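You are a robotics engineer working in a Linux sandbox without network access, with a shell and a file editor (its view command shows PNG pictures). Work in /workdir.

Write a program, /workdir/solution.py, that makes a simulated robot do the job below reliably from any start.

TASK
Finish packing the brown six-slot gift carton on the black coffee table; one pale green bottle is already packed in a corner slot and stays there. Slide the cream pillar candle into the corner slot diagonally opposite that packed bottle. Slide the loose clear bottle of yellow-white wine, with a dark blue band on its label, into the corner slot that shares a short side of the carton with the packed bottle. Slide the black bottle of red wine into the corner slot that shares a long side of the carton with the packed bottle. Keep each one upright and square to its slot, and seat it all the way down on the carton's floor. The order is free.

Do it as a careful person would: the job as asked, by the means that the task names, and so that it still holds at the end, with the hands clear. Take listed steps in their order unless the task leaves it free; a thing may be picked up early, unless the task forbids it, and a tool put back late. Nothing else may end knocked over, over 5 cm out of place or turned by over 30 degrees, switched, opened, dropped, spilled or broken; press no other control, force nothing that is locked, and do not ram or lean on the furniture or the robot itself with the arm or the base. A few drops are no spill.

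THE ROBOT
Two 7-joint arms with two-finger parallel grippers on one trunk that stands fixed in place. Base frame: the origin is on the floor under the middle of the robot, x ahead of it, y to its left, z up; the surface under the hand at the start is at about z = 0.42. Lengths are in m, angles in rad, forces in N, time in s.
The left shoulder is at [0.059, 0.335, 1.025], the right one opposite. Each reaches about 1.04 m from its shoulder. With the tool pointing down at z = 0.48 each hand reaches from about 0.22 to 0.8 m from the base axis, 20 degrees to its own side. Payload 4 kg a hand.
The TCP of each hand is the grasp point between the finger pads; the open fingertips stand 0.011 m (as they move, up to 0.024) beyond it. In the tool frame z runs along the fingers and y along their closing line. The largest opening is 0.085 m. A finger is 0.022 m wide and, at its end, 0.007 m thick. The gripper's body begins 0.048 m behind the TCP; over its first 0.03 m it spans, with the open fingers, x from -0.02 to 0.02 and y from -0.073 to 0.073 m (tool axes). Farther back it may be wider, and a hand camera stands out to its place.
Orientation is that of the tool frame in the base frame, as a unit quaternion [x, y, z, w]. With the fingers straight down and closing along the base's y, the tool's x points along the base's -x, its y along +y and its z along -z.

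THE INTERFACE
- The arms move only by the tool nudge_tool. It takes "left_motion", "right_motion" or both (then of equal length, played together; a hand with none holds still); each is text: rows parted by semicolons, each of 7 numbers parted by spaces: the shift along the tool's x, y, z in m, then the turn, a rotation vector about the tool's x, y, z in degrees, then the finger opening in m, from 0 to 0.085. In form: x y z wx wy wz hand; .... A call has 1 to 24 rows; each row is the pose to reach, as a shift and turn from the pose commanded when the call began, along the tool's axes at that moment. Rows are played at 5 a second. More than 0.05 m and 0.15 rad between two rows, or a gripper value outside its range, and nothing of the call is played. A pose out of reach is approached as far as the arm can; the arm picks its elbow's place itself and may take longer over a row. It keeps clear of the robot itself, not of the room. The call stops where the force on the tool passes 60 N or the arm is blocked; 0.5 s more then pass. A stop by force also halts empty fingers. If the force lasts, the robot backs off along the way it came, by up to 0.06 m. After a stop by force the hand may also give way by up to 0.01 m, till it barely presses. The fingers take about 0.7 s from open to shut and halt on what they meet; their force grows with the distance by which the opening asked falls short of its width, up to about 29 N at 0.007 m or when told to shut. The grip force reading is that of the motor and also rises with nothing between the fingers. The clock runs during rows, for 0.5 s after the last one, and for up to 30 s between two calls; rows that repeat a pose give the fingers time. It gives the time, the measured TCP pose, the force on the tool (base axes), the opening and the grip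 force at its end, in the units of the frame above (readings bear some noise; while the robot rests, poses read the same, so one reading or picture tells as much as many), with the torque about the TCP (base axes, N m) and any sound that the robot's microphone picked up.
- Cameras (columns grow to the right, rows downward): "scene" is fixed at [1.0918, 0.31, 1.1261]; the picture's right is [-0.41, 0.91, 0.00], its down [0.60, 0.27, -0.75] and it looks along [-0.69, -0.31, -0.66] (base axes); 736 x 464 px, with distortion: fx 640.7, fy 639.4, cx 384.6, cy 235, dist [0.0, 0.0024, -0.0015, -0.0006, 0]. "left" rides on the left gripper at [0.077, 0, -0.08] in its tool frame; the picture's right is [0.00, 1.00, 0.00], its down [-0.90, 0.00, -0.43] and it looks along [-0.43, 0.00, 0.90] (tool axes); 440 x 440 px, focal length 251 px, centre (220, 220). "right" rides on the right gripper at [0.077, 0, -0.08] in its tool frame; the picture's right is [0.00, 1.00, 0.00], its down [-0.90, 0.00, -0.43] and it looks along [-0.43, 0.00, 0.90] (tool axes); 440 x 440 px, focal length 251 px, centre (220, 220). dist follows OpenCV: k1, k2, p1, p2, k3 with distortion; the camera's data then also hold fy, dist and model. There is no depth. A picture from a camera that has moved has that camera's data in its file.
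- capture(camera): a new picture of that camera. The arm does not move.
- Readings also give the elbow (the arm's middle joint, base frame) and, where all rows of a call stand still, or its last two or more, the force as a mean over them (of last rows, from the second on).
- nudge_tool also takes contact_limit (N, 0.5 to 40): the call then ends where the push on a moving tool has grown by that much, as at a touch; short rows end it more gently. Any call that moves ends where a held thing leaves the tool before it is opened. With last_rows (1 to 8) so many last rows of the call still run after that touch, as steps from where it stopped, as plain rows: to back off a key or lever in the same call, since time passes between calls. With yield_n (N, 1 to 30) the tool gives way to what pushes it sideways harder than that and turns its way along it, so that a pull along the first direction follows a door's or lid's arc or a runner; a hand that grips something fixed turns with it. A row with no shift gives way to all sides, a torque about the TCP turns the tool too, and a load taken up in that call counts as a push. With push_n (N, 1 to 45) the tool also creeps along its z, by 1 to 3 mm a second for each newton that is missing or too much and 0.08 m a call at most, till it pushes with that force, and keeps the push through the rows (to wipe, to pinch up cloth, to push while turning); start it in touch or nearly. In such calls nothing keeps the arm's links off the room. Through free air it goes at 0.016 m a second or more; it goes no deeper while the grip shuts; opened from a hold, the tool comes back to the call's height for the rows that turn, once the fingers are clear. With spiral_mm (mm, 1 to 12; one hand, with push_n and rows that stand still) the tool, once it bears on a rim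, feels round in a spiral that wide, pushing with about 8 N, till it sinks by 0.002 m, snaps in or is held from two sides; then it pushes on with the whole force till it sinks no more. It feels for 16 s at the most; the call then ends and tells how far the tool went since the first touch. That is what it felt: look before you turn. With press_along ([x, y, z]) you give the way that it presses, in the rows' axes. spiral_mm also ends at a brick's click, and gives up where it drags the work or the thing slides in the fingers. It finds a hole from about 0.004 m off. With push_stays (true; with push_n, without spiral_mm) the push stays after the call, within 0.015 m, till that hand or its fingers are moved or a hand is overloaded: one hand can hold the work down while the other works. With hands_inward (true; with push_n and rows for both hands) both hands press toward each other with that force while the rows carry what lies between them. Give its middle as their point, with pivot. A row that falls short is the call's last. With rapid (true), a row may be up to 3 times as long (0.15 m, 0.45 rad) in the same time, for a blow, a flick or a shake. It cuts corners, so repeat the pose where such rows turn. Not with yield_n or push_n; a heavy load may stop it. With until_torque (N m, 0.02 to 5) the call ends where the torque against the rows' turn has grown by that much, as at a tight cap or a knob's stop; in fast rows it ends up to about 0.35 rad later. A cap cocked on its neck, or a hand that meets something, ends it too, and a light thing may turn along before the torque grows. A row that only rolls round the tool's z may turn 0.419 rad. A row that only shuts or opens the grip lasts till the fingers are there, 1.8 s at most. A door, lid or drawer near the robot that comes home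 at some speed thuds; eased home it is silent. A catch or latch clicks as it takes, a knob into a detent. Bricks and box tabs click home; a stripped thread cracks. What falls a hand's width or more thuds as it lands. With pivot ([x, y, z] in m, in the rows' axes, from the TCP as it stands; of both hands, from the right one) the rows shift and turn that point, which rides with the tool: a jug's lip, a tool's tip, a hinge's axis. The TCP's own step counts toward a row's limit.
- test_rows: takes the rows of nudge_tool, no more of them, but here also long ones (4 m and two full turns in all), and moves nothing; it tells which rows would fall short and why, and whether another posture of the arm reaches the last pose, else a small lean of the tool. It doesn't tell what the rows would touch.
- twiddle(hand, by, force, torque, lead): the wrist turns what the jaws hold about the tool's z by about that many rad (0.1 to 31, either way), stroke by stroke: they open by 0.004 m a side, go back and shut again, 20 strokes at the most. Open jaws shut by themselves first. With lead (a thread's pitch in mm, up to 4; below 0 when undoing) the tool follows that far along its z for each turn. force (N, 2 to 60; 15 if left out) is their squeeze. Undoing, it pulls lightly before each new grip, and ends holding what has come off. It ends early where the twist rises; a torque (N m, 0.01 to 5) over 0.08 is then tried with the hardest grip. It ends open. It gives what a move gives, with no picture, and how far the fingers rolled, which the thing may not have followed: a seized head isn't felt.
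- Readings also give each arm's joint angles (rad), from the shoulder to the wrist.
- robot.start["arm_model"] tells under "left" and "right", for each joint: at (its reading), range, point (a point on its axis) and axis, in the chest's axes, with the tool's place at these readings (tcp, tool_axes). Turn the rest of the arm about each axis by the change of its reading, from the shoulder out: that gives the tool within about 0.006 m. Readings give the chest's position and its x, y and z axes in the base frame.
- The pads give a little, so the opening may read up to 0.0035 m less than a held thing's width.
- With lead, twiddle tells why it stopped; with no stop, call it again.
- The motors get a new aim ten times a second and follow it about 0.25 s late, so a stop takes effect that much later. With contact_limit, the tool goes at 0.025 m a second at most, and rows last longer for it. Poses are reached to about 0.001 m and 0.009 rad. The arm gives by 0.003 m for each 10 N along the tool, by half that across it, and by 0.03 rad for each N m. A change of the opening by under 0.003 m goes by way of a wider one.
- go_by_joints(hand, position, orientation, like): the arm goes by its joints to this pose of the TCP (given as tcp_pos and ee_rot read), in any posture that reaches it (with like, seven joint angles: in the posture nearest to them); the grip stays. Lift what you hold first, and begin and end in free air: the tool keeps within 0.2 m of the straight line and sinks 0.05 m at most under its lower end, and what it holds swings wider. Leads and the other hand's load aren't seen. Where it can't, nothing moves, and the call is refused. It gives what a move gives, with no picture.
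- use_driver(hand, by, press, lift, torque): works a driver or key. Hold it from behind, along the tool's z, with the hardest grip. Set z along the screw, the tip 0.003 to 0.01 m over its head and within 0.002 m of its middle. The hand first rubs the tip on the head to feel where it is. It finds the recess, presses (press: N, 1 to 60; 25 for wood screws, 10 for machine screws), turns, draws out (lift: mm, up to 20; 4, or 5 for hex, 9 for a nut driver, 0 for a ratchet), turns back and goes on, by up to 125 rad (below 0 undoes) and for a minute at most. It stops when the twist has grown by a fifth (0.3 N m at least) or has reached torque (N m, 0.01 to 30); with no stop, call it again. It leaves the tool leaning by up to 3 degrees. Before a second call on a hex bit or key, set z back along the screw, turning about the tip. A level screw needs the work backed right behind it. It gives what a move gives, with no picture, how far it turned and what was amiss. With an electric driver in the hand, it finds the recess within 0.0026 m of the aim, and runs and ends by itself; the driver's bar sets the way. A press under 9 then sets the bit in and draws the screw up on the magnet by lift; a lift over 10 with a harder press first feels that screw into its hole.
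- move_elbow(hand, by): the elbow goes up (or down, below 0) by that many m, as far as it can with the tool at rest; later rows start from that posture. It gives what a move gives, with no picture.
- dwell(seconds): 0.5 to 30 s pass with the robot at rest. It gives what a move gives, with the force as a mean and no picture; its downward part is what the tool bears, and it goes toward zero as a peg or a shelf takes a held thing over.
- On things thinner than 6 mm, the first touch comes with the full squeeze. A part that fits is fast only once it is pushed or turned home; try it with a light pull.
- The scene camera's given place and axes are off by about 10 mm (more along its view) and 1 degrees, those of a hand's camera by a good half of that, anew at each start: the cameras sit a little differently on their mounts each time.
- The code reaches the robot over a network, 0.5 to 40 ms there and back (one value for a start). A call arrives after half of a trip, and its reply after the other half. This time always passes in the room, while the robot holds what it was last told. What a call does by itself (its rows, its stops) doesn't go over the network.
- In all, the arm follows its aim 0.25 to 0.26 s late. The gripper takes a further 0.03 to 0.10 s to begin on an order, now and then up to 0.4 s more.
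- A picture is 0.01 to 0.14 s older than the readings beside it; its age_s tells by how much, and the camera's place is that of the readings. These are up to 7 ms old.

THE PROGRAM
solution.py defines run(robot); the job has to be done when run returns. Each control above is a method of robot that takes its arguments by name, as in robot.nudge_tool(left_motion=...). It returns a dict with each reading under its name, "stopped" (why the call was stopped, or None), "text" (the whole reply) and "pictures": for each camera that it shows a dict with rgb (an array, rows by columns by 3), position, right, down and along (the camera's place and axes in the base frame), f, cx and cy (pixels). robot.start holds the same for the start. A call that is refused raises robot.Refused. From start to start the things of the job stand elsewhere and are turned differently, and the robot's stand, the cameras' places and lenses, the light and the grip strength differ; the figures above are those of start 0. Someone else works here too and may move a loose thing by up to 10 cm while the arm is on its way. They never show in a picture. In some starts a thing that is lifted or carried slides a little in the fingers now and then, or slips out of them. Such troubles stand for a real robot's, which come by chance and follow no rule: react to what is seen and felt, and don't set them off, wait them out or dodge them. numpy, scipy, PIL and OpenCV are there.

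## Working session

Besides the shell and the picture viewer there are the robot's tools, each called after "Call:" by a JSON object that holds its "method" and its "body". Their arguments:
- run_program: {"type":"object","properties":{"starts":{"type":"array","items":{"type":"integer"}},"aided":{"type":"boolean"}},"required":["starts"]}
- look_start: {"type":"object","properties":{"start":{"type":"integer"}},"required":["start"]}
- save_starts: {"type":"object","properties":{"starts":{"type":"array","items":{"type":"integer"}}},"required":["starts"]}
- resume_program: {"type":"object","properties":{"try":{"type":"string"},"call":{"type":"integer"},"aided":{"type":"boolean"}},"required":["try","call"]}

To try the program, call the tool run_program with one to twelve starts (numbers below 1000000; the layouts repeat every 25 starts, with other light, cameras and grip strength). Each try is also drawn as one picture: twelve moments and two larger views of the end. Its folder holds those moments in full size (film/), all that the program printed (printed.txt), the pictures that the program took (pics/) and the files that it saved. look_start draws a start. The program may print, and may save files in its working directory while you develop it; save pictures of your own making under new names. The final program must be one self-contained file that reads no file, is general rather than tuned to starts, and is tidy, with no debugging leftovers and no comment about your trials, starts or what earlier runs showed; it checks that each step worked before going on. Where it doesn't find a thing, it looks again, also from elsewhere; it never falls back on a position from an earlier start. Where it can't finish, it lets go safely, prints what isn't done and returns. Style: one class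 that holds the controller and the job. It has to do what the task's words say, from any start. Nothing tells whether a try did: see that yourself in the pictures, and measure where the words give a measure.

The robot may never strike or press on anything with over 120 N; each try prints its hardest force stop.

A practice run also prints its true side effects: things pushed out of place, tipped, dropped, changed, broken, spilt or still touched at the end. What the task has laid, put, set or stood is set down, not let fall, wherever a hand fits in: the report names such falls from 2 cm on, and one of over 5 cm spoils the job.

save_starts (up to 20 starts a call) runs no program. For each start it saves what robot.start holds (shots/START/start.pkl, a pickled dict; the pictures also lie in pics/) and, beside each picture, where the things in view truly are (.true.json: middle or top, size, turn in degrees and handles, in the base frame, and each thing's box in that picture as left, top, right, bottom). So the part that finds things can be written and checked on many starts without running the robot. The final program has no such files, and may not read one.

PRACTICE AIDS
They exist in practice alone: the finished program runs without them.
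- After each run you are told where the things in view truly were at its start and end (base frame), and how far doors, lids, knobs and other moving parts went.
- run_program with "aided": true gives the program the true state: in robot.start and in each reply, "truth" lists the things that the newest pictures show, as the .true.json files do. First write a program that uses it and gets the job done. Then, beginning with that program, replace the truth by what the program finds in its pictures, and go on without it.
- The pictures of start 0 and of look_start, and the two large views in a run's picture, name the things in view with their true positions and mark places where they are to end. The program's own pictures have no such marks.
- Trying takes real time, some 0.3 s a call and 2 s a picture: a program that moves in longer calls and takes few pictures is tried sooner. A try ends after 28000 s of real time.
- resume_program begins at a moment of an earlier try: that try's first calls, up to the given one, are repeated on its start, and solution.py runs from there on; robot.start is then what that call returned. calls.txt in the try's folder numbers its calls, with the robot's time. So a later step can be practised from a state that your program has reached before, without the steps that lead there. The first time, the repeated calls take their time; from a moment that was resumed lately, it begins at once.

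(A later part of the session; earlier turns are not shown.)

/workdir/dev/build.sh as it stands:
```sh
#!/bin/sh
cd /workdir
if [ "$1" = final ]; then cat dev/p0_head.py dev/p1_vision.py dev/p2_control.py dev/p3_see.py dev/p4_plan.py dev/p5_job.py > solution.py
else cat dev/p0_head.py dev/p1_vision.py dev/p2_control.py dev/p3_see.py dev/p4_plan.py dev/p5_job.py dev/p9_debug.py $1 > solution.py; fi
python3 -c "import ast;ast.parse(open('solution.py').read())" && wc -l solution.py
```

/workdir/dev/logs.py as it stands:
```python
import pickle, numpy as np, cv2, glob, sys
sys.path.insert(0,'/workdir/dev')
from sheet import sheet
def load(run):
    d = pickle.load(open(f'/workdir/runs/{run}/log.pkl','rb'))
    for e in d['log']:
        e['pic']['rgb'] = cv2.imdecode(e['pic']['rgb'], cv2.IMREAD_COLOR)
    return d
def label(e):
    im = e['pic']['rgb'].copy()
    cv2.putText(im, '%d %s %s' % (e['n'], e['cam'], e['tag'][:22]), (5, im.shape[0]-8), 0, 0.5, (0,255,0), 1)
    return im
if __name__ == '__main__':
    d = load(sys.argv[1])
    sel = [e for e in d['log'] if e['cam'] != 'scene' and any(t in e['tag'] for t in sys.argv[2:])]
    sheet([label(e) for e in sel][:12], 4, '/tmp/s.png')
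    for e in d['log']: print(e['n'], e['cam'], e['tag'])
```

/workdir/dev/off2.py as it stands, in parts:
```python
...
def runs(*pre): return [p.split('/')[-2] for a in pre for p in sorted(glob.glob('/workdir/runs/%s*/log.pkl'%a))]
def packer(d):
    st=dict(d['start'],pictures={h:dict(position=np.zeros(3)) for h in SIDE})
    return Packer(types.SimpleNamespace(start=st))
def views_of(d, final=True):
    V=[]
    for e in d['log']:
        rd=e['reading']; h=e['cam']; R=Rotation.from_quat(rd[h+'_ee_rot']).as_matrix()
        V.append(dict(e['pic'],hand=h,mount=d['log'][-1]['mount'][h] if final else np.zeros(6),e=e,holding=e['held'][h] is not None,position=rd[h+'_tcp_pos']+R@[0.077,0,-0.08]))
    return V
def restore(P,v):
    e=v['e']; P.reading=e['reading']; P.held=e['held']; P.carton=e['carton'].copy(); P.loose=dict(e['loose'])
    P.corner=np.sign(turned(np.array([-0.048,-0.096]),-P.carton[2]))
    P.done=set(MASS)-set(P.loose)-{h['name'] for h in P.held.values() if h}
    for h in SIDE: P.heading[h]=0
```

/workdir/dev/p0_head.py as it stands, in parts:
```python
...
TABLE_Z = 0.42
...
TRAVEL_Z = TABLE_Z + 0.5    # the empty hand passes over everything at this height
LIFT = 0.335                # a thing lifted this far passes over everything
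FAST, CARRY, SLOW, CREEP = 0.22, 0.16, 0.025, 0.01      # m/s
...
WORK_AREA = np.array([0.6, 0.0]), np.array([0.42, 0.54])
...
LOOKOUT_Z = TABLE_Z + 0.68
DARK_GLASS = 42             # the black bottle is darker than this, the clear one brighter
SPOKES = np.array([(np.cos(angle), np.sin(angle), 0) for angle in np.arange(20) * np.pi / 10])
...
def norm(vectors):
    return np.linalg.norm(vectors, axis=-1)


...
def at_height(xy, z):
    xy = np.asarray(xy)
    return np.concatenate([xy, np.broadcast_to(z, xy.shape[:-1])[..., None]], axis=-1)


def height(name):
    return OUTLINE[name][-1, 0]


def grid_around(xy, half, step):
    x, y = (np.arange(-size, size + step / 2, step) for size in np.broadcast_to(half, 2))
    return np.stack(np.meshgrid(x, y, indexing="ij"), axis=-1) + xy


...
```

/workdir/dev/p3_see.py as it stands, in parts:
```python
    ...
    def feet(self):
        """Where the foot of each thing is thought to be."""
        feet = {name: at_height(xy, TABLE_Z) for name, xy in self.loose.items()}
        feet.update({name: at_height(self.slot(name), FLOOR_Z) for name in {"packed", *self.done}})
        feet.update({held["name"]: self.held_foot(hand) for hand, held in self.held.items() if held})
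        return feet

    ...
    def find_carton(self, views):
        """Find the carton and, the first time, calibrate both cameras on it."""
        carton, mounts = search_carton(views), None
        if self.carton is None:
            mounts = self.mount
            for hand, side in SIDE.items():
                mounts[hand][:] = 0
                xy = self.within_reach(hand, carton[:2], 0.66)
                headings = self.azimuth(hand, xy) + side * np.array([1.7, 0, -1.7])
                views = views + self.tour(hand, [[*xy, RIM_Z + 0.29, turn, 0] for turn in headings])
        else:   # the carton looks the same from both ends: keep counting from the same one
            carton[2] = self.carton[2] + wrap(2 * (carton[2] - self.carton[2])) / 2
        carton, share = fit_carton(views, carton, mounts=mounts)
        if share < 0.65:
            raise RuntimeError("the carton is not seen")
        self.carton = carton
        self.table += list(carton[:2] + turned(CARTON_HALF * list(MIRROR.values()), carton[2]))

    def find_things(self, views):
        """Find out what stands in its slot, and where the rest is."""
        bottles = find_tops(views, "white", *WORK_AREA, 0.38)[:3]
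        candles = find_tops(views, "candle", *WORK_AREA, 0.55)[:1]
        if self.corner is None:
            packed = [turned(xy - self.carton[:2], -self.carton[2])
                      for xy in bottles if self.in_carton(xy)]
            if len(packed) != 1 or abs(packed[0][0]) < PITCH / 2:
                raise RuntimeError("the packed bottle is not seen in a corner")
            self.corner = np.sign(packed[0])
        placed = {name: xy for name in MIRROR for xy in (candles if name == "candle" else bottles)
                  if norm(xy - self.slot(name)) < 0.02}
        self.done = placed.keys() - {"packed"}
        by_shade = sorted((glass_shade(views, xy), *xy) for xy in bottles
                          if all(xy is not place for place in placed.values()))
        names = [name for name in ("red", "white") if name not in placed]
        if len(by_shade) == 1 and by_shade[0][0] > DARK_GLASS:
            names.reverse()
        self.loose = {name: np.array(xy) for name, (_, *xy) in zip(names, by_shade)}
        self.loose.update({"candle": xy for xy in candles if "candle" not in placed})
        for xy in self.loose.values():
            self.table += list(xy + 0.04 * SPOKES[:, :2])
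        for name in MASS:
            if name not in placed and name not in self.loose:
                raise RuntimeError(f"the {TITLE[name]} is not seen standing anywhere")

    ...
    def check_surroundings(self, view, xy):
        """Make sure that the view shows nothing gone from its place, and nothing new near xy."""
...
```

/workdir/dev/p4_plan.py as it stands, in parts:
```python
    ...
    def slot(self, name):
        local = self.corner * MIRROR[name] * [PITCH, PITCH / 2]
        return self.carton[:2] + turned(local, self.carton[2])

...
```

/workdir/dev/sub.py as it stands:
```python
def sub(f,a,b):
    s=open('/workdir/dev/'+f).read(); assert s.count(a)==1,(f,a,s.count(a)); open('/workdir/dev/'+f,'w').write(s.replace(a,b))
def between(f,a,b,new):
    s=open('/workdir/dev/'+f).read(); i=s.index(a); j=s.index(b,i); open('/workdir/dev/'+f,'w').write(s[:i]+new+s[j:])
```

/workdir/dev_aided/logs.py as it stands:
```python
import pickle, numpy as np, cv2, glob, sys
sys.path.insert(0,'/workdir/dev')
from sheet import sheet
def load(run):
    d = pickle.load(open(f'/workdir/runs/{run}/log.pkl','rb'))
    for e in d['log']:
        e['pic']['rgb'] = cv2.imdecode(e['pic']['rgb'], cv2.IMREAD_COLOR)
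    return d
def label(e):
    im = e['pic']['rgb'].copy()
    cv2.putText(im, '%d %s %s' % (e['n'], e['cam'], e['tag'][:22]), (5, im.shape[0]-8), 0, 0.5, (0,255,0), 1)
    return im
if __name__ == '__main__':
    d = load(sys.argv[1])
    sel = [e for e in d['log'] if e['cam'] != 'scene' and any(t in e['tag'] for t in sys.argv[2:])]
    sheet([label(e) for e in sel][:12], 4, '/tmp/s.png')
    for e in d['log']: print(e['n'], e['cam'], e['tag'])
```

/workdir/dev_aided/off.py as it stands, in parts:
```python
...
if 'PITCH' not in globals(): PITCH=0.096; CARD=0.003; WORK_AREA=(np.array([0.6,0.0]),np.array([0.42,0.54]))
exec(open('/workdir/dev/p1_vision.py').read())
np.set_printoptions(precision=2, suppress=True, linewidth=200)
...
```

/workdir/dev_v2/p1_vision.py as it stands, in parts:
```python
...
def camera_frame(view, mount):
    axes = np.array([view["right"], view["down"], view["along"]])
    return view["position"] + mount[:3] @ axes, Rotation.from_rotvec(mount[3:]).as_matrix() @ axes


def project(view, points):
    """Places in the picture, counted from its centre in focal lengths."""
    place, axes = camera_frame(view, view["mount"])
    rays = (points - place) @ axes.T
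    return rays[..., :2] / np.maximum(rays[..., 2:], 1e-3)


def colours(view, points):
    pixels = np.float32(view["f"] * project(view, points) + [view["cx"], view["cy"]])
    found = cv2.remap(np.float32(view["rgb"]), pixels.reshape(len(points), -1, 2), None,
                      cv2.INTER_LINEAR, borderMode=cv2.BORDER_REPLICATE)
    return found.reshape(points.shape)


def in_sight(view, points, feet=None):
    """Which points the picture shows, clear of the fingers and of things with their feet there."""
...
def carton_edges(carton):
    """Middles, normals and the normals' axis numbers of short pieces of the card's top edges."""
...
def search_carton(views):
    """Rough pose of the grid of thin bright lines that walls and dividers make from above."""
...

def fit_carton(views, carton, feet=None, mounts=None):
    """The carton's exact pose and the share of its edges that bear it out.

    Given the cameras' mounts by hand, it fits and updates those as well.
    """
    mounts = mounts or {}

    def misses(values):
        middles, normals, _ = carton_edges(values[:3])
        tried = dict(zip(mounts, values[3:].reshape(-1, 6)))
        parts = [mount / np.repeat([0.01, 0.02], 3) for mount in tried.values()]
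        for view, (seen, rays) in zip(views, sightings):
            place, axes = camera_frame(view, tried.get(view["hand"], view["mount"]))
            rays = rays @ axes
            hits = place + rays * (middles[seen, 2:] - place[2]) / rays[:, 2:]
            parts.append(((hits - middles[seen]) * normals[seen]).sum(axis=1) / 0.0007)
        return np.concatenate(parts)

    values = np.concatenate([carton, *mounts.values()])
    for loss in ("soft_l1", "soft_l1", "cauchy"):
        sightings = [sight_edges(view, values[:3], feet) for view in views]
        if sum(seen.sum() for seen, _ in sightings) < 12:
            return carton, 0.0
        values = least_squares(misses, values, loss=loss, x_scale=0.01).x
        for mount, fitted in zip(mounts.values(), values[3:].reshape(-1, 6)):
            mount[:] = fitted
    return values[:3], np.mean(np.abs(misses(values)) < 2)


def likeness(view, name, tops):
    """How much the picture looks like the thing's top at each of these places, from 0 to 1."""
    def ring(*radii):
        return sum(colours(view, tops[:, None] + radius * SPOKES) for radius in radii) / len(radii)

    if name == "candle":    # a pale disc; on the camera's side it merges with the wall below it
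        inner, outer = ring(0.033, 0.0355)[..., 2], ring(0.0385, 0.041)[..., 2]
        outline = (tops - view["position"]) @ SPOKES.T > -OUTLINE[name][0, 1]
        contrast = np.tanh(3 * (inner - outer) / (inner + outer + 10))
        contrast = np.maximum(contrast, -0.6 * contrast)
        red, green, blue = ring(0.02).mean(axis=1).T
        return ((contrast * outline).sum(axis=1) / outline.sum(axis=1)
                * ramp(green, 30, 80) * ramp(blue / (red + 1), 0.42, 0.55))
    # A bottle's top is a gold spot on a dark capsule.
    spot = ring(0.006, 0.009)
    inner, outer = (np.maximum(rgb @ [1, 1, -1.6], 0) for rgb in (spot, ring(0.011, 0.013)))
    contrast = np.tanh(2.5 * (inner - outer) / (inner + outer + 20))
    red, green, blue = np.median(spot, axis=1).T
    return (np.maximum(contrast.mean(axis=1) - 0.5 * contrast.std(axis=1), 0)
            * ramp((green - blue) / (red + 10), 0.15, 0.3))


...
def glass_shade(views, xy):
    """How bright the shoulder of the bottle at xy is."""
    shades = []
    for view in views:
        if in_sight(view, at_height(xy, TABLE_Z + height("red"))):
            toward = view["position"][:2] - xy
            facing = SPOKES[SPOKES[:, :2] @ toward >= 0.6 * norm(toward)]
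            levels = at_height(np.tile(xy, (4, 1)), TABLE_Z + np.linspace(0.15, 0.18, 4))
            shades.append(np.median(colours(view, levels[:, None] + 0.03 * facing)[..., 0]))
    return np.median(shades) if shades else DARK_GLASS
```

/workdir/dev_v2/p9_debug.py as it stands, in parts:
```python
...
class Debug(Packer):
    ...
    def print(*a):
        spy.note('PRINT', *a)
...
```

View /workdir/runs/015_start61/film.png

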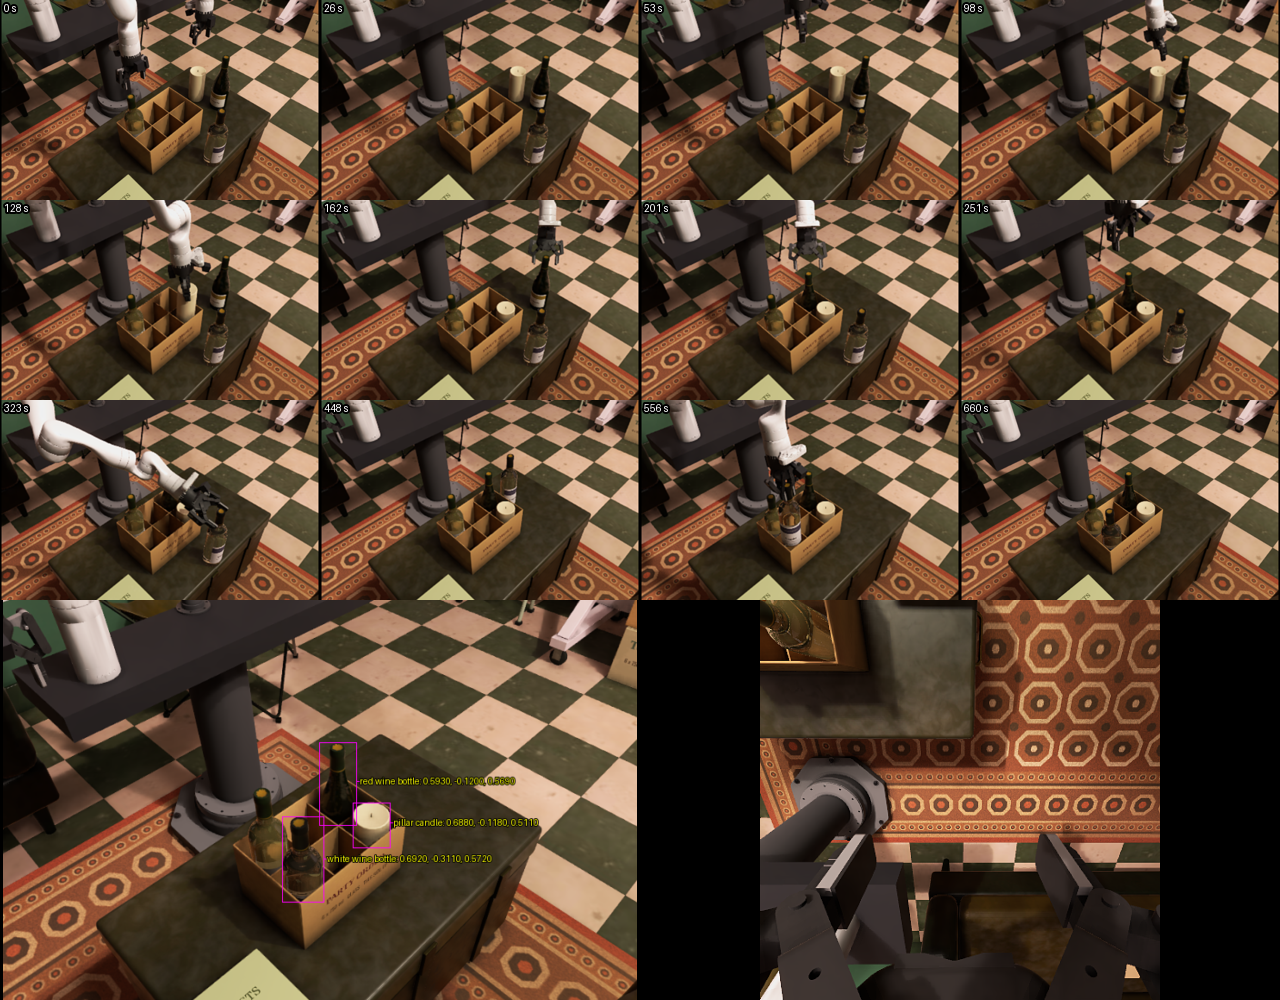

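```bash
cd /workdir && cat > dev/margins.py <<'EOF'
exec(open('/workdir/dev/off2.py').read())
def scored(views,name,k):
    grid = grid_around(*WORK_AREA, 0.003).reshape(-1, 2)
    tops = at_height(grid, TABLE_Z + height(name))
    total, count = np.zeros((2, len(grid)))
    for view in views:
        seen = np.flatnonzero(in_sight(view, tops)); count[seen] += 1
        for first in range(0, len(seen), 8000):
            part = seen[first:first + 8000]; total[part] += likeness(view, name, tops[part])
    scores = total / np.maximum(count, 2); out=[]
    for _ in range(k):
        i=scores.argmax(); out.append((scores[i],grid[i],int(count[i]))); scores[norm(grid - grid[i]) < 0.06] = 0
    return out
for run in runs(*sys.argv[2:])[int(sys.argv[1])::2]:
    d=load(run); V=views_of(d)
    S=[v for v in V if v['e']['tag'].startswith('tour<survey')]
    n=len(S)//8
    for k in sorted({0,n-1}|(set(range(max(0,n-4),n)) if run.startswith('015') else set())):
        W=S[8*k:8*k+8]; b=scored(W,'white',4); c=scored(W,'candle',2)
        c0=search_carton(W); c1,sh=fit_carton(W,c0)
        print(run,k,'carton %.0fmm share %.2f |'%(1000*norm(c0[:2]-c1[:2]),sh),' '.join('%.2f/%d(s%.0f)'%(s,n_,glass_shade(W,xy)) for s,xy,n_ in b[:3]),'false %.2f |'%b[3][0],'%.2f/%d false %.2f'%(c[0][0],c[0][2],c[1][0]),flush=True)
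EOF
(timeout 570 python3 dev/margins.py 0 010 011 012 015 > /tmp/m0.txt 2>&1 & timeout 570 python3 dev/margins.py 1 010 011 012 015 > /tmp/m1.txt 2>&1; wait); sort /tmp/m0.txt /tmp/m1.txt
```

```text
010_start3 0 carton 2mm share 0.86 | 0.68/3(s64) 0.68/6(s92) 0.53/4(s13) false 0.16 | 0.83/5 false 0.32
010_start3 2 carton 2mm share 0.78 | 0.68/6(s92) 0.67/7(s56) 0.65/7(s35) false 0.12 | 0.86/7 false 0.31
010_start5 0 carton 1mm share 0.73 | 0.64/6(s94) 0.58/3(s73) 0.48/4(s5) false 0.18 | 0.82/8 false 0.34
010_start5 1 carton 1mm share 0.71 | 0.65/6(s87) 0.60/7(s28) 0.57/6(s56) false 0.15 | 0.88/8 false 0.34
011_start0 0 carton 0mm share 0.90 | 0.66/3(s65) 0.64/7(s80) 0.61/6(s11) false 0.13 | 0.78/5 false 0.36
011_start0 2 carton 0mm share 0.82 | 0.73/5(s65) 0.68/7(s40) 0.64/7(s78) false 0.11 | 0.86/8 false 0.35
011_start1 0 carton 1mm share 0.74 | 0.63/4(s65) 0.62/5(s11) 0.57/6(s86) false 0.19 | 0.85/7 false 0.38
011_start1 4 carton 1mm share 0.74 | 0.59/4(s68) 0.58/7(s33) 0.58/6(s88) false 0.13 | 0.81/8 false 0.38
011_start11 0 carton 2mm share 0.77 | 0.70/4(s13) 0.68/5(s93) 0.67/4(s60) false 0.13 | 0.90/7 false 0.37
011_start11 1 carton 1mm share 0.78 | 0.76/3(s72) 0.71/5(s83) 0.67/7(s27) false 0.10 | 0.85/6 false 0.36
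011_start13 0 carton 2mm share 0.88 | 0.66/6(s12) 0.64/7(s80) 0.63/4(s69) false 0.14 | 0.68/6 false 0.33
011_start13 3 carton 2mm share 0.74 | 0.68/7(s71) 0.66/7(s91) 0.63/7(s30) false 0.12 | 0.89/7 false 0.29
011_start14 0 carton 1mm share 0.77 | 0.63/5(s87) 0.60/6(s12) 0.47/3(s58) false 0.19 | 0.84/7 false 0.34
011_start14 1 carton 1mm share 0.71 | 0.65/5(s81) 0.59/7(s22) 0.58/4(s65) false 0.13 | 0.86/8 false 0.34
011_start26 0 carton 1mm share 0.81 | 0.67/3(s64) 0.61/5(s11) 0.59/6(s105) false 0.17 | 0.84/7 false 0.38
011_start26 3 carton 1mm share 0.76 | 0.59/6(s95) 0.58/7(s56) 0.56/4(s79) false 0.13 | 0.78/8 false 0.39
011_start31 0 carton 2mm share 0.86 | 0.71/4(s71) 0.67/6(s15) 0.65/7(s82) false 0.10 | 0.85/5 false 0.30
011_start31 1 carton 2mm share 0.85 | 0.71/7(s59) 0.67/7(s83) 0.62/7(s33) false 0.10 | 0.85/7 false 0.30
011_start34 0 carton 1mm share 0.91 | 0.64/4(s12) 0.64/7(s92) 0.63/3(s60) false 0.11 | 0.88/7 false 0.36
011_start34 1 carton 2mm share 0.82 | 0.66/7(s95) 0.66/7(s81) 0.65/7(s32) false 0.11 | 0.89/8 false 0.36
011_start36 0 carton 2mm share 0.90 | 0.65/6(s93) 0.59/4(s60) 0.52/4(s11) false 0.21 | 0.89/7 false 0.37
011_start36 1 carton 2mm share 0.85 | 0.67/6(s89) 0.64/7(s29) 0.60/3(s64) false 0.12 | 0.83/7 false 0.37
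011_start4 0 carton 1mm share 0.83 | 0.59/6(s78) 0.52/4(s78) 0.50/5(s9) false 0.15 | 0.71/8 false 0.38
011_start4 3 carton 0mm share 0.83 | 0.64/5(s62) 0.62/6(s34) 0.60/5(s71) false 0.13 | 0.83/8 false 0.36
011_start7 0 carton 2mm share 0.88 | 0.64/7(s90) 0.59/3(s76) 0.51/4(s12) false 0.10 | 0.89/7 false 0.30
011_start7 1 carton 2mm share 0.80 | 0.69/7(s62) 0.66/7(s30) 0.65/7(s85) false 0.13 | 0.90/7 false 0.27
011_start8 0 carton 0mm share 0.89 | 0.64/4(s82) 0.61/6(s94) 0.57/5(s14) false 0.15 | 0.90/7 false 0.38
011_start8 1 carton 1mm share 0.87 | 0.68/6(s76) 0.63/6(s87) 0.62/6(s40) false 0.12 | 0.79/8 false 0.36
012_start10 0 carton 1mm share 0.75 | 0.64/6(s68) 0.62/4(s97) 0.54/6(s20) false 0.12 | 0.87/7 false 0.29
012_start10 5 carton 1mm share 0.79 | 0.65/6(s71) 0.62/4(s97) 0.59/6(s32) false 0.11 | 0.85/7 false 0.29
012_start12 0 carton 3mm share 0.89 | 0.71/5(s66) 0.65/6(s11) 0.63/4(s92) false 0.12 | 0.78/7 false 0.36
012_start12 5 carton 3mm share 0.85 | 0.69/7(s34) 0.67/4(s78) 0.65/4(s91) false 0.11 | 0.86/7 false 0.35
012_start32 0 carton 2mm share 0.84 | 0.58/7(s98) 0.56/3(s67) 0.52/4(s13) false 0.10 | 0.87/7 false 0.30
012_start32 5 carton 2mm share 0.84 | 0.66/7(s67) 0.60/7(s37) 0.60/7(s92) false 0.12 | 0.85/7 false 0.29
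012_start6 0 carton 3mm share 0.78 | 0.61/7(s85) 0.61/4(s68) 0.59/6(s36) false 0.13 | 0.83/5 false 0.32
012_start6 5 carton 2mm share 0.73 | 0.65/7(s65) 0.63/7(s31) 0.62/7(s77) false 0.11 | 0.81/7 false 0.33
015_start29 0 carton 1mm share 0.85 | 0.63/5(s88) 0.60/5(s10) 0.59/4(s88) false 0.13 | 0.79/8 false 0.39
015_start29 2 carton 1mm share 0.80 | 0.66/5(s64) 0.64/5(s83) 0.63/6(s32) false 0.12 | 0.86/8 false 0.36
015_start29 3 carton 1mm share 0.83 | 0.66/6(s29) 0.65/5(s64) 0.64/6(s81) false 0.14 | 0.80/7 false 0.32
015_start29 4 carton 1mm share 0.94 | 0.70/4(s60) 0.64/8(s27) 0.63/7(s88) false 0.11 | 0.85/8 false 0.32
015_start29 5 carton 1mm share 0.81 | 0.67/4(s72) 0.64/6(s27) 0.61/4(s76) false 0.12 | 0.84/6 false 0.30
015_start38 0 carton 2mm share 0.82 | 0.66/5(s9) 0.65/4(s75) 0.60/7(s80) false 0.12 | 0.68/6 false 0.27
015_start38 1 carton 2mm share 0.85 | 0.66/7(s25) 0.63/7(s67) 0.63/7(s73) false 0.10 | 0.82/7 false 0.31
015_start38 2 carton 2mm share 0.82 | 0.68/6(s25) 0.63/5(s78) 0.63/6(s67) false 0.11 | 0.77/8 false 0.34
015_start38 3 carton 2mm share 0.91 | 0.65/8(s25) 0.64/7(s79) 0.64/6(s61) false 0.11 | 0.84/8 false 0.30
015_start38 4 carton 0mm share 0.81 | 0.69/6(s23) 0.67/4(s72) 0.61/5(s86) false 0.14 | 0.70/7 false 0.24
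015_start39 0 carton 1mm share 0.85 | 0.72/5(s86) 0.67/6(s13) 0.63/3(s62) false 0.10 | 0.88/7 false 0.44
015_start39 2 carton 1mm share 0.85 | 0.72/5(s75) 0.71/5(s55) 0.67/7(s35) false 0.12 | 0.87/8 false 0.41
015_start39 3 carton 1mm share 0.90 | 0.71/4(s74) 0.68/5(s32) 0.67/5(s51) false 0.10 | 0.82/7 false 0.38
015_start39 4 carton 1mm share 0.83 | 0.73/3(s72) 0.68/4(s50) 0.68/7(s32) false 0.14 | 0.89/6 false 0.44
015_start39 5 carton 1mm share 0.92 | 0.73/4(s82) 0.70/4(s54) 0.69/5(s32) false 0.11 | 0.88/5 false 0.43
015_start61 0 carton 2mm share 0.92 | 0.69/6(s93) 0.66/4(s57) 0.57/4(s10) false 0.10 | 0.94/7 false 0.39
015_start61 2 carton 2mm share 0.90 | 0.71/6(s70) 0.71/6(s89) 0.68/7(s39) false 0.11 | 0.85/6 false 0.39
015_start61 3 carton 2mm share 0.90 | 0.71/6(s71) 0.71/6(s87) 0.68/7(s45) false 0.13 | 0.83/6 false 0.38
015_start61 4 carton 2mm share 0.87 | 0.71/6(s85) 0.68/7(s43) 0.65/3(s64) false 0.10 | 0.81/7 false 0.41
015_start61 5 carton 2mm share 0.89 | 0.76/4(s56) 0.69/4(s86) 0.67/5(s49) false 0.09 | 0.92/5 false 0.35
```

```bash
cd /workdir && cat > /tmp/t16.py <<'EOF'
exec(open('/workdir/dev/off2.py').read())
ims=[]
for run in ['012_start6','011_start14']:
    d=load(run); V=views_of(d); L=[v for v in V if v['e']['tag'].startswith('pick')][int(run[:3]=='012')]['e']['loose']
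    for n in ('red','white'):
        for v in V[:8]:
            p=v['f']*project(v,at_height(L[n],0.6))+220
            im=cv2.resize(cv2.getRectSubPix(v['rgb'],(80,80),tuple(map(float,np.clip(p,0,439)))),(160,160),interpolation=cv2.INTER_CUBIC)
            cv2.putText(im,'%s %.0f'%(n,glass_shade([v],L[n])),(3,155),0,0.5,(0,255,0),1); ims.append(im)
cv2.imwrite('/tmp/s.png',np.vstack([np.hstack(ims[i:i+8]) for i in range(0,len(ims),8)])[...,::-1])
EOF
python3 /tmp/t16.py
```

```text
(no output)
```

View /tmp/s.png

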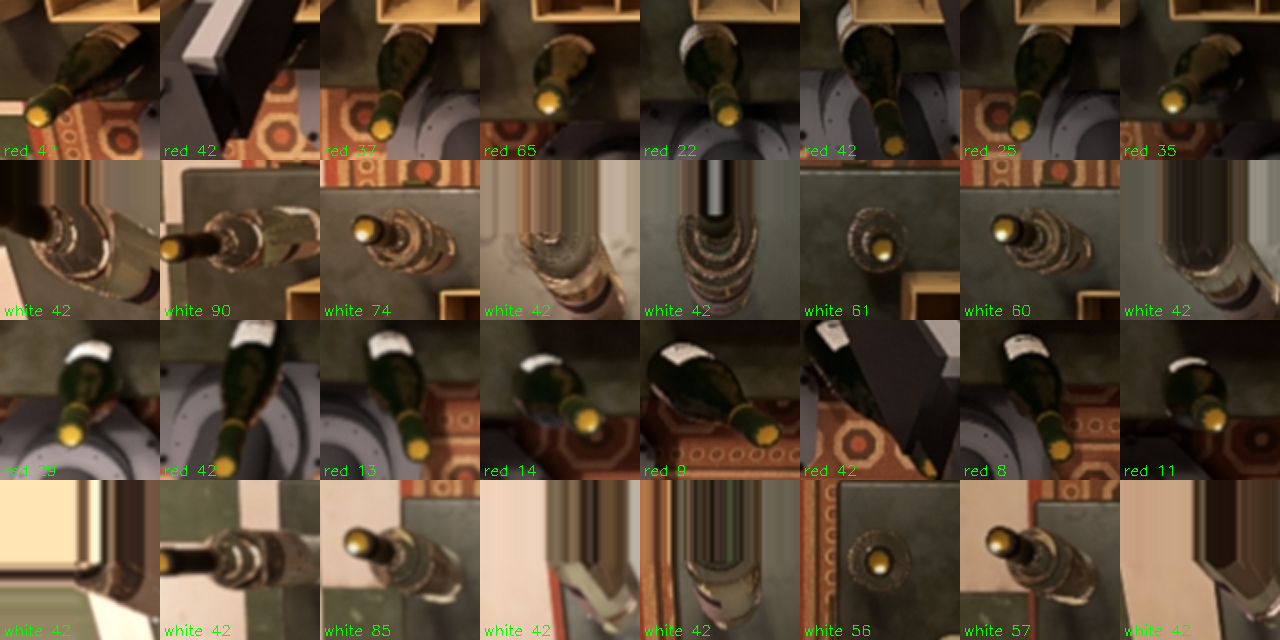

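```bash
cd /workdir && cat > /tmp/t17.py <<'EOF'
exec(open('/workdir/dev/off2.py').read())
def shade(views, xy):
    shades = []
    for view in views:
        if in_sight(view, at_height(xy, TABLE_Z + height("red"))):
            toward = view["position"][:2] - xy
            facing = SPOKES[SPOKES[:, :2] @ toward >= 0.6 * norm(toward)]
            levels = at_height(np.tile(xy, (4, 1)), TABLE_Z + np.linspace(0.15, 0.18, 4))
            shades.append(np.median(colours(view, levels[:, None] + 0.03 * facing).reshape(-1,3),axis=0))
    return np.median(shades,axis=0).round()
src=open('/workdir/dev/p1_vision.py').read(); i=src.index('def fit_carton'); j=src.index('def likeness')
exec(src[i:j].replace('np.mean(np.abs(misses(values)) < 2)','np.round([np.mean(np.abs(misses(values)) < k) for k in (2,3)],2)').replace('return carton, 0.0','return carton, np.zeros(2)'))
rng=np.random.default_rng(0)
for run in runs('010','011','012','015'):
    d=load(run); V=views_of(d); P=packer(d); v=[v for v in V if v['e']['tag'].startswith('pick')][int(run[:3]=='012')]; restore(P,v); L=P.loose
    S=[v for v in V if v['e']['tag'].startswith('tour<survey')]
    wrong=[fit_carton(S[:8],P.carton+dl) for dl in ([0,0.096,0],[0,-0.096,0],[0.096,0,0],[0.048,0.048,np.pi/2],[0,0.3,0.5],[-0.3,-0.3,0])]
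    print(run,'red',shade(S[:8],L['red']),'white',shade(S[:8],L['white']),'| in slot',shade(S[-8:],P.slot('red')),shade(S[-8:],P.slot('white')),'| share',fit_carton(S[-8:],P.carton)[1],'wrong',np.array([w[1][1] for w in wrong]))
EOF
python3 /tmp/t17.py
```

```text
010_start3 red [13. 13.  3.] white [64. 49. 33.] | in slot [37. 24.  8.] [64. 44. 22.] | share [0.78 0.9 ] wrong [0.58 0.65 0.55 0.61 0.25 0.22]
010_start5 red [5. 6. 1.] white [73. 54. 38.] | in slot [29. 18.  6.] [56. 35. 19.] | share [0.71 0.86] wrong [0.51 0.52 0.49 0.54 0.11 0.21]
011_start0 red [11. 16.  4.] white [65. 52. 34.] | in slot [39. 26.  9.] [69. 46. 24.] | share [0.82 0.95] wrong [0.63 0.67 0.56 0.73 0.2  0.18]
011_start1 red [11. 12.  3.] white [61. 47. 29.] | in slot [33. 20.  7.] [65. 46. 27.] | share [0.74 0.88] wrong [0.62 0.63 0.56 0.64 0.17 0.34]
011_start11 red [13. 10.  3.] white [60. 36. 19.] | in slot [23. 14.  3.] [71. 46. 24.] | share [0.77 0.9 ] wrong [0.63 0.63 0.53 0.7  0.17 0.26]
011_start13 red [12. 15.  3.] white [69. 50. 32.] | in slot [29. 21.  6.] [67. 43. 24.] | share [0.75 0.95] wrong [0.61 0.63 0.58 0.64 0.18 0.3 ]
011_start14 red [12. 15.  4.] white [57. 46. 31.] | in slot [23. 15.  5.] [63. 45. 27.] | share [0.71 0.88] wrong [0.6  0.58 0.56 0.62 0.26 0.21]
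011_start26 red [11. 12.  3.] white [54. 40. 23.] | in slot [54. 34. 14.] [78. 48. 27.] | share [0.77 0.89] wrong [0.61 0.64 0.55 0.64 0.18 0.26]
011_start31 red [15. 15.  3.] white [71. 54. 36.] | in slot [30. 20.  7.] [58. 38. 19.] | share [0.85 0.91] wrong [0.63 0.61 0.58 0.63 0.15 0.1 ]
011_start34 red [12. 11.  3.] white [60. 45. 30.] | in slot [31. 22. 11.] [66. 45. 25.] | share [0.82 0.91] wrong [0.62 0.65 0.61 0.67 0.12 0.13]
011_start36 red [11.  9.  2.] white [60. 40. 23.] | in slot [29. 17.  5.] [69. 52. 32.] | share [0.85 0.93] wrong [0.62 0.59 0.57 0.72 0.22 0.19]
011_start4 red [ 9. 10.  2.] white [78. 62. 44.] | in slot [34. 20.  7.] [62. 40. 24.] | share [0.82 0.92] wrong [0.62 0.65 0.55 0.64 0.27 0.24]
011_start7 red [12. 14.  3.] white [76. 53. 36.] | in slot [30. 20.  9.] [61. 39. 21.] | share [0.8  0.94] wrong [0.65 0.61 0.61 0.64 0.2  0.19]
011_start8 red [12. 11.  3.] white [81. 63. 44.] | in slot [40. 24.  8.] [76. 50. 30.] | share [0.87 0.93] wrong [0.62 0.65 0.58 0.64 0.14 0.24]
012_start10 red [22. 16.  5.] white [68. 49. 31.] | in slot [33. 22.  7.] [65. 42. 24.] | share [0.79 0.92] wrong [0.6  0.61 0.59 0.61 0.17 0.11]
012_start12 red [11. 13.  3.] white [66. 54. 33.] | in slot [44. 27.  9.] [70. 48. 30.] | share [0.85 0.92] wrong [0.65 0.67 0.47 0.63 0.19 0.22]
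012_start32 red [12. 14.  3.] white [66. 51. 36.] | in slot [36. 22. 10.] [69. 47. 29.] | share [0.84 0.9 ] wrong [0.58 0.61 0.59 0.63 0.23 0.21]
012_start6 red [36. 25.  9.] white [68. 53. 36.] | in slot [39. 24.  9.] [66. 44. 23.] | share [0.73 0.89] wrong [0.6  0.63 0.52 0.57 0.17 0.19]
015_start29 red [10. 10.  2.] white [88. 67. 45.] | in slot [28. 18.  7.] [72. 46. 27.] | share [0.81 0.94] wrong [0.61 0.67 0.6  0.68 0.24 0.13]
015_start38 red [ 9. 10.  2.] white [75. 55. 35.] | in slot [23. 16.  5.] [72. 45. 24.] | share [0.81 0.9 ] wrong [0.62 0.63 0.55 0.64 0.19 0.19]
015_start39 red [13. 15.  4.] white [62. 50. 32.] | in slot [31. 22.  9.] [60. 37. 21.] | share [0.92 0.94] wrong [0.61 0.6  0.56 0.64 0.21 0.15]
015_start61 red [11.  9.  2.] white [57. 38. 21.] | in slot [47. 31. 14.] [63. 44. 24.] | share [0.89 0.93] wrong [0.61 0.58 0.55 0.69 0.22 0.22]
```

```bash
cd /workdir && python3 - <<'EOF'
exec(open('/workdir/dev/sub.py').read())
sub('p0_head.py','DARK_GLASS = 42             # the black bottle is darker than this, the clear one brighter','DARK_GLASS = 15             # the black bottle is darker than this, the clear one brighter')
sub('p1_vision.py','"""How bright the shoulder of the bottle at xy is."""','"""How bright the bottle\'s shoulder is in blue, which the carton\'s reflection hardly adds to."""')
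sub('p1_vision.py','0.03 * facing)[..., 0]','0.03 * facing)[..., 2]')
sub('p1_vision.py','np.abs(misses(values)) < 2)','np.abs(misses(values)) < 3)')
sub('p3_see.py','''        if share < 0.65:
            raise RuntimeError("the carton is not seen")''','''        if share < 0.72:
            raise RuntimeError("the carton is not seen")''')
sub('p3_see.py','if share < 0.65:','if share < 0.8:')
EOF
cat > /tmp/t18.py <<'EOF'
exec(open('/workdir/dev/off2.py').read())
rows=[]
for run in runs(*sys.argv[1:]):
    d=load(run); V=views_of(d); P=packer(d)
    for v in V:
        e=v['e']; tag=e['tag'].split('<')[0]
        if tag not in('insert','attempt','pick'): continue
        restore(P,v); name=e['leg']['name']; spot=e['leg']['spot']; P.doubted=[]
        if tag=='insert' or tag=='attempt' and spot is None:
            M,_,A=carton_edges(P.carton); n=np.bincount(A[in_sight(v,M,P.feet())],minlength=2)
            if n.min()>=10:
                s0=P.slot(name); P.carton,sh=fit_carton([v],P.carton,P.feet()); rows.append((round(sh,2),round(1000*norm(P.slot(name)-s0),1),run,e['n'],tag,name,n))
        if tag=='insert' or tag=='pick' and e['reading'][e['cam']+'_tcp_pos'][2]>0.9 and not run.startswith('012') or tag=='attempt' and v['holding']:
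            try: P.check_surroundings(v,P.slot(name) if tag=='insert' else P.loose[name] if tag=='pick' else spot)
            except RuntimeError: print('ODD',run,e['n'],tag,name,P.doubted)
rows.sort(key=lambda r:r[0]); print(len(rows)); [print(r) for r in rows[:6]]
rows.sort(key=lambda r:-r[1]); [print(r) for r in rows[:6]]
EOF
python3 /tmp/t18.py 010 011 012 015
```

```text
121
(np.float64(0.94), np.float64(1.6), '011_start1', 205, 'attempt', 'red', array([29, 36]))
(np.float64(0.95), np.float64(1.4), '011_start14', 144, 'insert', 'white', array([20, 21]))
(np.float64(0.95), np.float64(0.8), '015_start61', 115, 'attempt', 'red', array([30, 36]))
(np.float64(0.96), np.float64(1.1), '011_start26', 184, 'insert', 'red', array([13, 13]))
(np.float64(0.97), np.float64(2.0), '011_start26', 249, 'insert', 'white', array([18, 21]))
(np.float64(0.97), np.float64(0.9), '011_start36', 178, 'insert', 'red', array([13, 21]))
(np.float64(1.0), np.float64(2.5), '011_start11', 141, 'insert', 'white', array([19, 22]))
(np.float64(0.98), np.float64(2.4), '012_start10', 179, 'attempt', 'candle', array([25, 32]))
(np.float64(0.98), np.float64(2.3), '012_start12', 339, 'attempt', 'red', array([23, 31]))
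(np.float64(1.0), np.float64(2.2), '012_start12', 294, 'attempt', 'white', array([30, 30]))
(np.float64(0.97), np.float64(2.0), '011_start26', 249, 'insert', 'white', array([18, 21]))
(np.float64(1.0), np.float64(2.0), '011_start13', 157, 'attempt', 'white', array([15, 15]))
```

```bash
cd /workdir && python3 - <<'EOF'
exec(open('/workdir/dev/sub.py').read())
sub('p3_see.py','*WORK_AREA, 0.38)','*WORK_AREA, 0.32)')
sub('p3_see.py','*WORK_AREA, 0.55)','*WORK_AREA, 0.53)')
sub('p0_head.py','LIFT = 0.335 ','LIFT = 0.35  ')
EOF
cat > dev/fault3.py <<'EOF'

_Debug = Debug
class Debug(_Debug):
    wrong = None; used = ()
    def slot(self, name):
        if name == self.wrong:
            return super().slot('red') if name == 'candle' else (super().slot('white') + super().slot('candle')) / 2
        return super().slot(name)
    def carry(self, leg):
        if leg['spot'] is None and leg['name'] != 'red' and leg['name'] not in self.used and (leg['name'] == 'white' or 'red' not in self.done):
            self.wrong = leg['name']; self.used += (leg['name'],)
            try: super().carry(leg)
            finally: self.wrong = None
            raise RuntimeError('injected wrong slot')
        super().carry(leg)
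EOF
(timeout 400 python3 dev/plantest.py 3 100 > /tmp/pt1.txt 2>&1 & timeout 400 python3 dev/plantest.py 4 100 > /tmp/pt2.txt 2>&1; wait); cat /tmp/pt1.txt /tmp/pt2.txt; dev/build.sh dev/fault3.py
```

```text
0 100
0 100
1020 solution.py
```

Call:
{"method": "run_program", "body": {"starts": [33,35,37], "aided": true}}

```text
start 33: the program ran to its end; ended at 558 s after 321 calls; force stops 0; side effects: none; picture: runs/016_start33/film.png
truly, at the start (base frame, m): pillar candle middle [0.417, 0.001, 0.507], turned -101.0 degrees; white wine bottle middle [0.688, 0.175, 0.568], turned -61.0 degrees; red wine bottle middle [0.422, 0.186, 0.565], turned 22.0 degrees; white wine bottle middle [0.542, -0.19, 0.572], turned 90.0 degrees; party carton middle [0.59, -0.094, 0.5], turned 90.0 degrees; guest book middle [0.71, -0.409, 0.437], turned 90.0 degrees
truly, at the end (base frame, m): pillar candle middle [0.639, 0.004, 0.511], turned -123.0 degrees; white wine bottle middle [0.639, -0.189, 0.572], turned 163.0 degrees; red wine bottle middle [0.543, 0.002, 0.569], turned 11.0 degrees
candle left tilt 10 | Trouble: injected wrong slot. | candle right tilt 10 | red left tilt 0 | white left tilt 20 | white right tilt 10 | Trouble: injected wrong slot. | white right tilt 20 | The pillar candle stands in its slot. | The white wine bottle stands in its slot. | The red wine bottle stands in its slot.

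start 35: the program ran to its end; ended at 550 s after 320 calls; force stops 0; side effects: none; picture: runs/016_start35/film.png
truly, at the start (base frame, m): pillar candle middle [0.352, -0.043, 0.507], turned -109.0 degrees; white wine bottle middle [0.585, 0.185, 0.568], turned 69.0 degrees; red wine bottle middle [0.341, 0.124, 0.565], turned 52.0 degrees; white wine bottle middle [0.492, -0.207, 0.572], turned 90.0 degrees; party carton middle [0.54, -0.111, 0.5], turned 90.0 degrees; guest book middle [0.66, -0.426, 0.437], turned 90.0 degrees
truly, at the end (base frame, m): pillar candle middle [0.59, -0.012, 0.511], turned -111.0 degrees; white wine bottle middle [0.59, -0.206, 0.572], turned -2.0 degrees; red wine bottle middle [0.492, -0.017, 0.569], turned 30.0 degrees
candle left tilt 0 | Trouble: injected wrong slot. | candle right tilt 0 | red right tilt 0 | white left tilt 0 | white right tilt 0 | Trouble: injected wrong slot. | white right tilt 10 | The pillar candle stands in its slot. | The white wine bottle stands in its slot. | The red wine bottle stands in its slot.

start 37: the program ran to its end; ended at 527 s after 308 calls; force stops 0; side effects: none; picture: runs/016_start37/film.png
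truly, at the start (base frame, m): pillar candle middle [0.52, 0.202, 0.507], turned -164.0 degrees; white wine bottle middle [0.661, 0.178, 0.568], turned 140.0 degrees; party carton first slot top [0.538, -0.256, 0.424], turned 90.0 degrees; red wine bottle middle [0.319, 0.103, 0.565], turned -122.0 degrees; white wine bottle middle [0.442, -0.256, 0.572], turned 90.0 degrees; party carton middle [0.49, -0.16, 0.5], turned 90.0 degrees; guest book middle [0.61, -0.475, 0.437], turned 90.0 degrees
truly, at the end (base frame, m): pillar candle middle [0.538, -0.063, 0.511], turned 179.0 degrees; white wine bottle middle [0.545, -0.256, 0.572], turned 77.0 degrees; red wine bottle middle [0.444, -0.062, 0.569], turned -146.0 degrees
candle left tilt 0 | Trouble: the pillar candle has slid by 26 mm. | candle left tilt 10 | white left tilt 10 | white right tilt 0 | Trouble: injected wrong slot. | white right tilt -10 | red right tilt 0 | The pillar candle stands in its slot. | The white wine bottle stands in its slot. | The red wine bottle stands in its slot.
```

```bash
cd /workdir && dev/build.sh
```

```text
1005 solution.py
```

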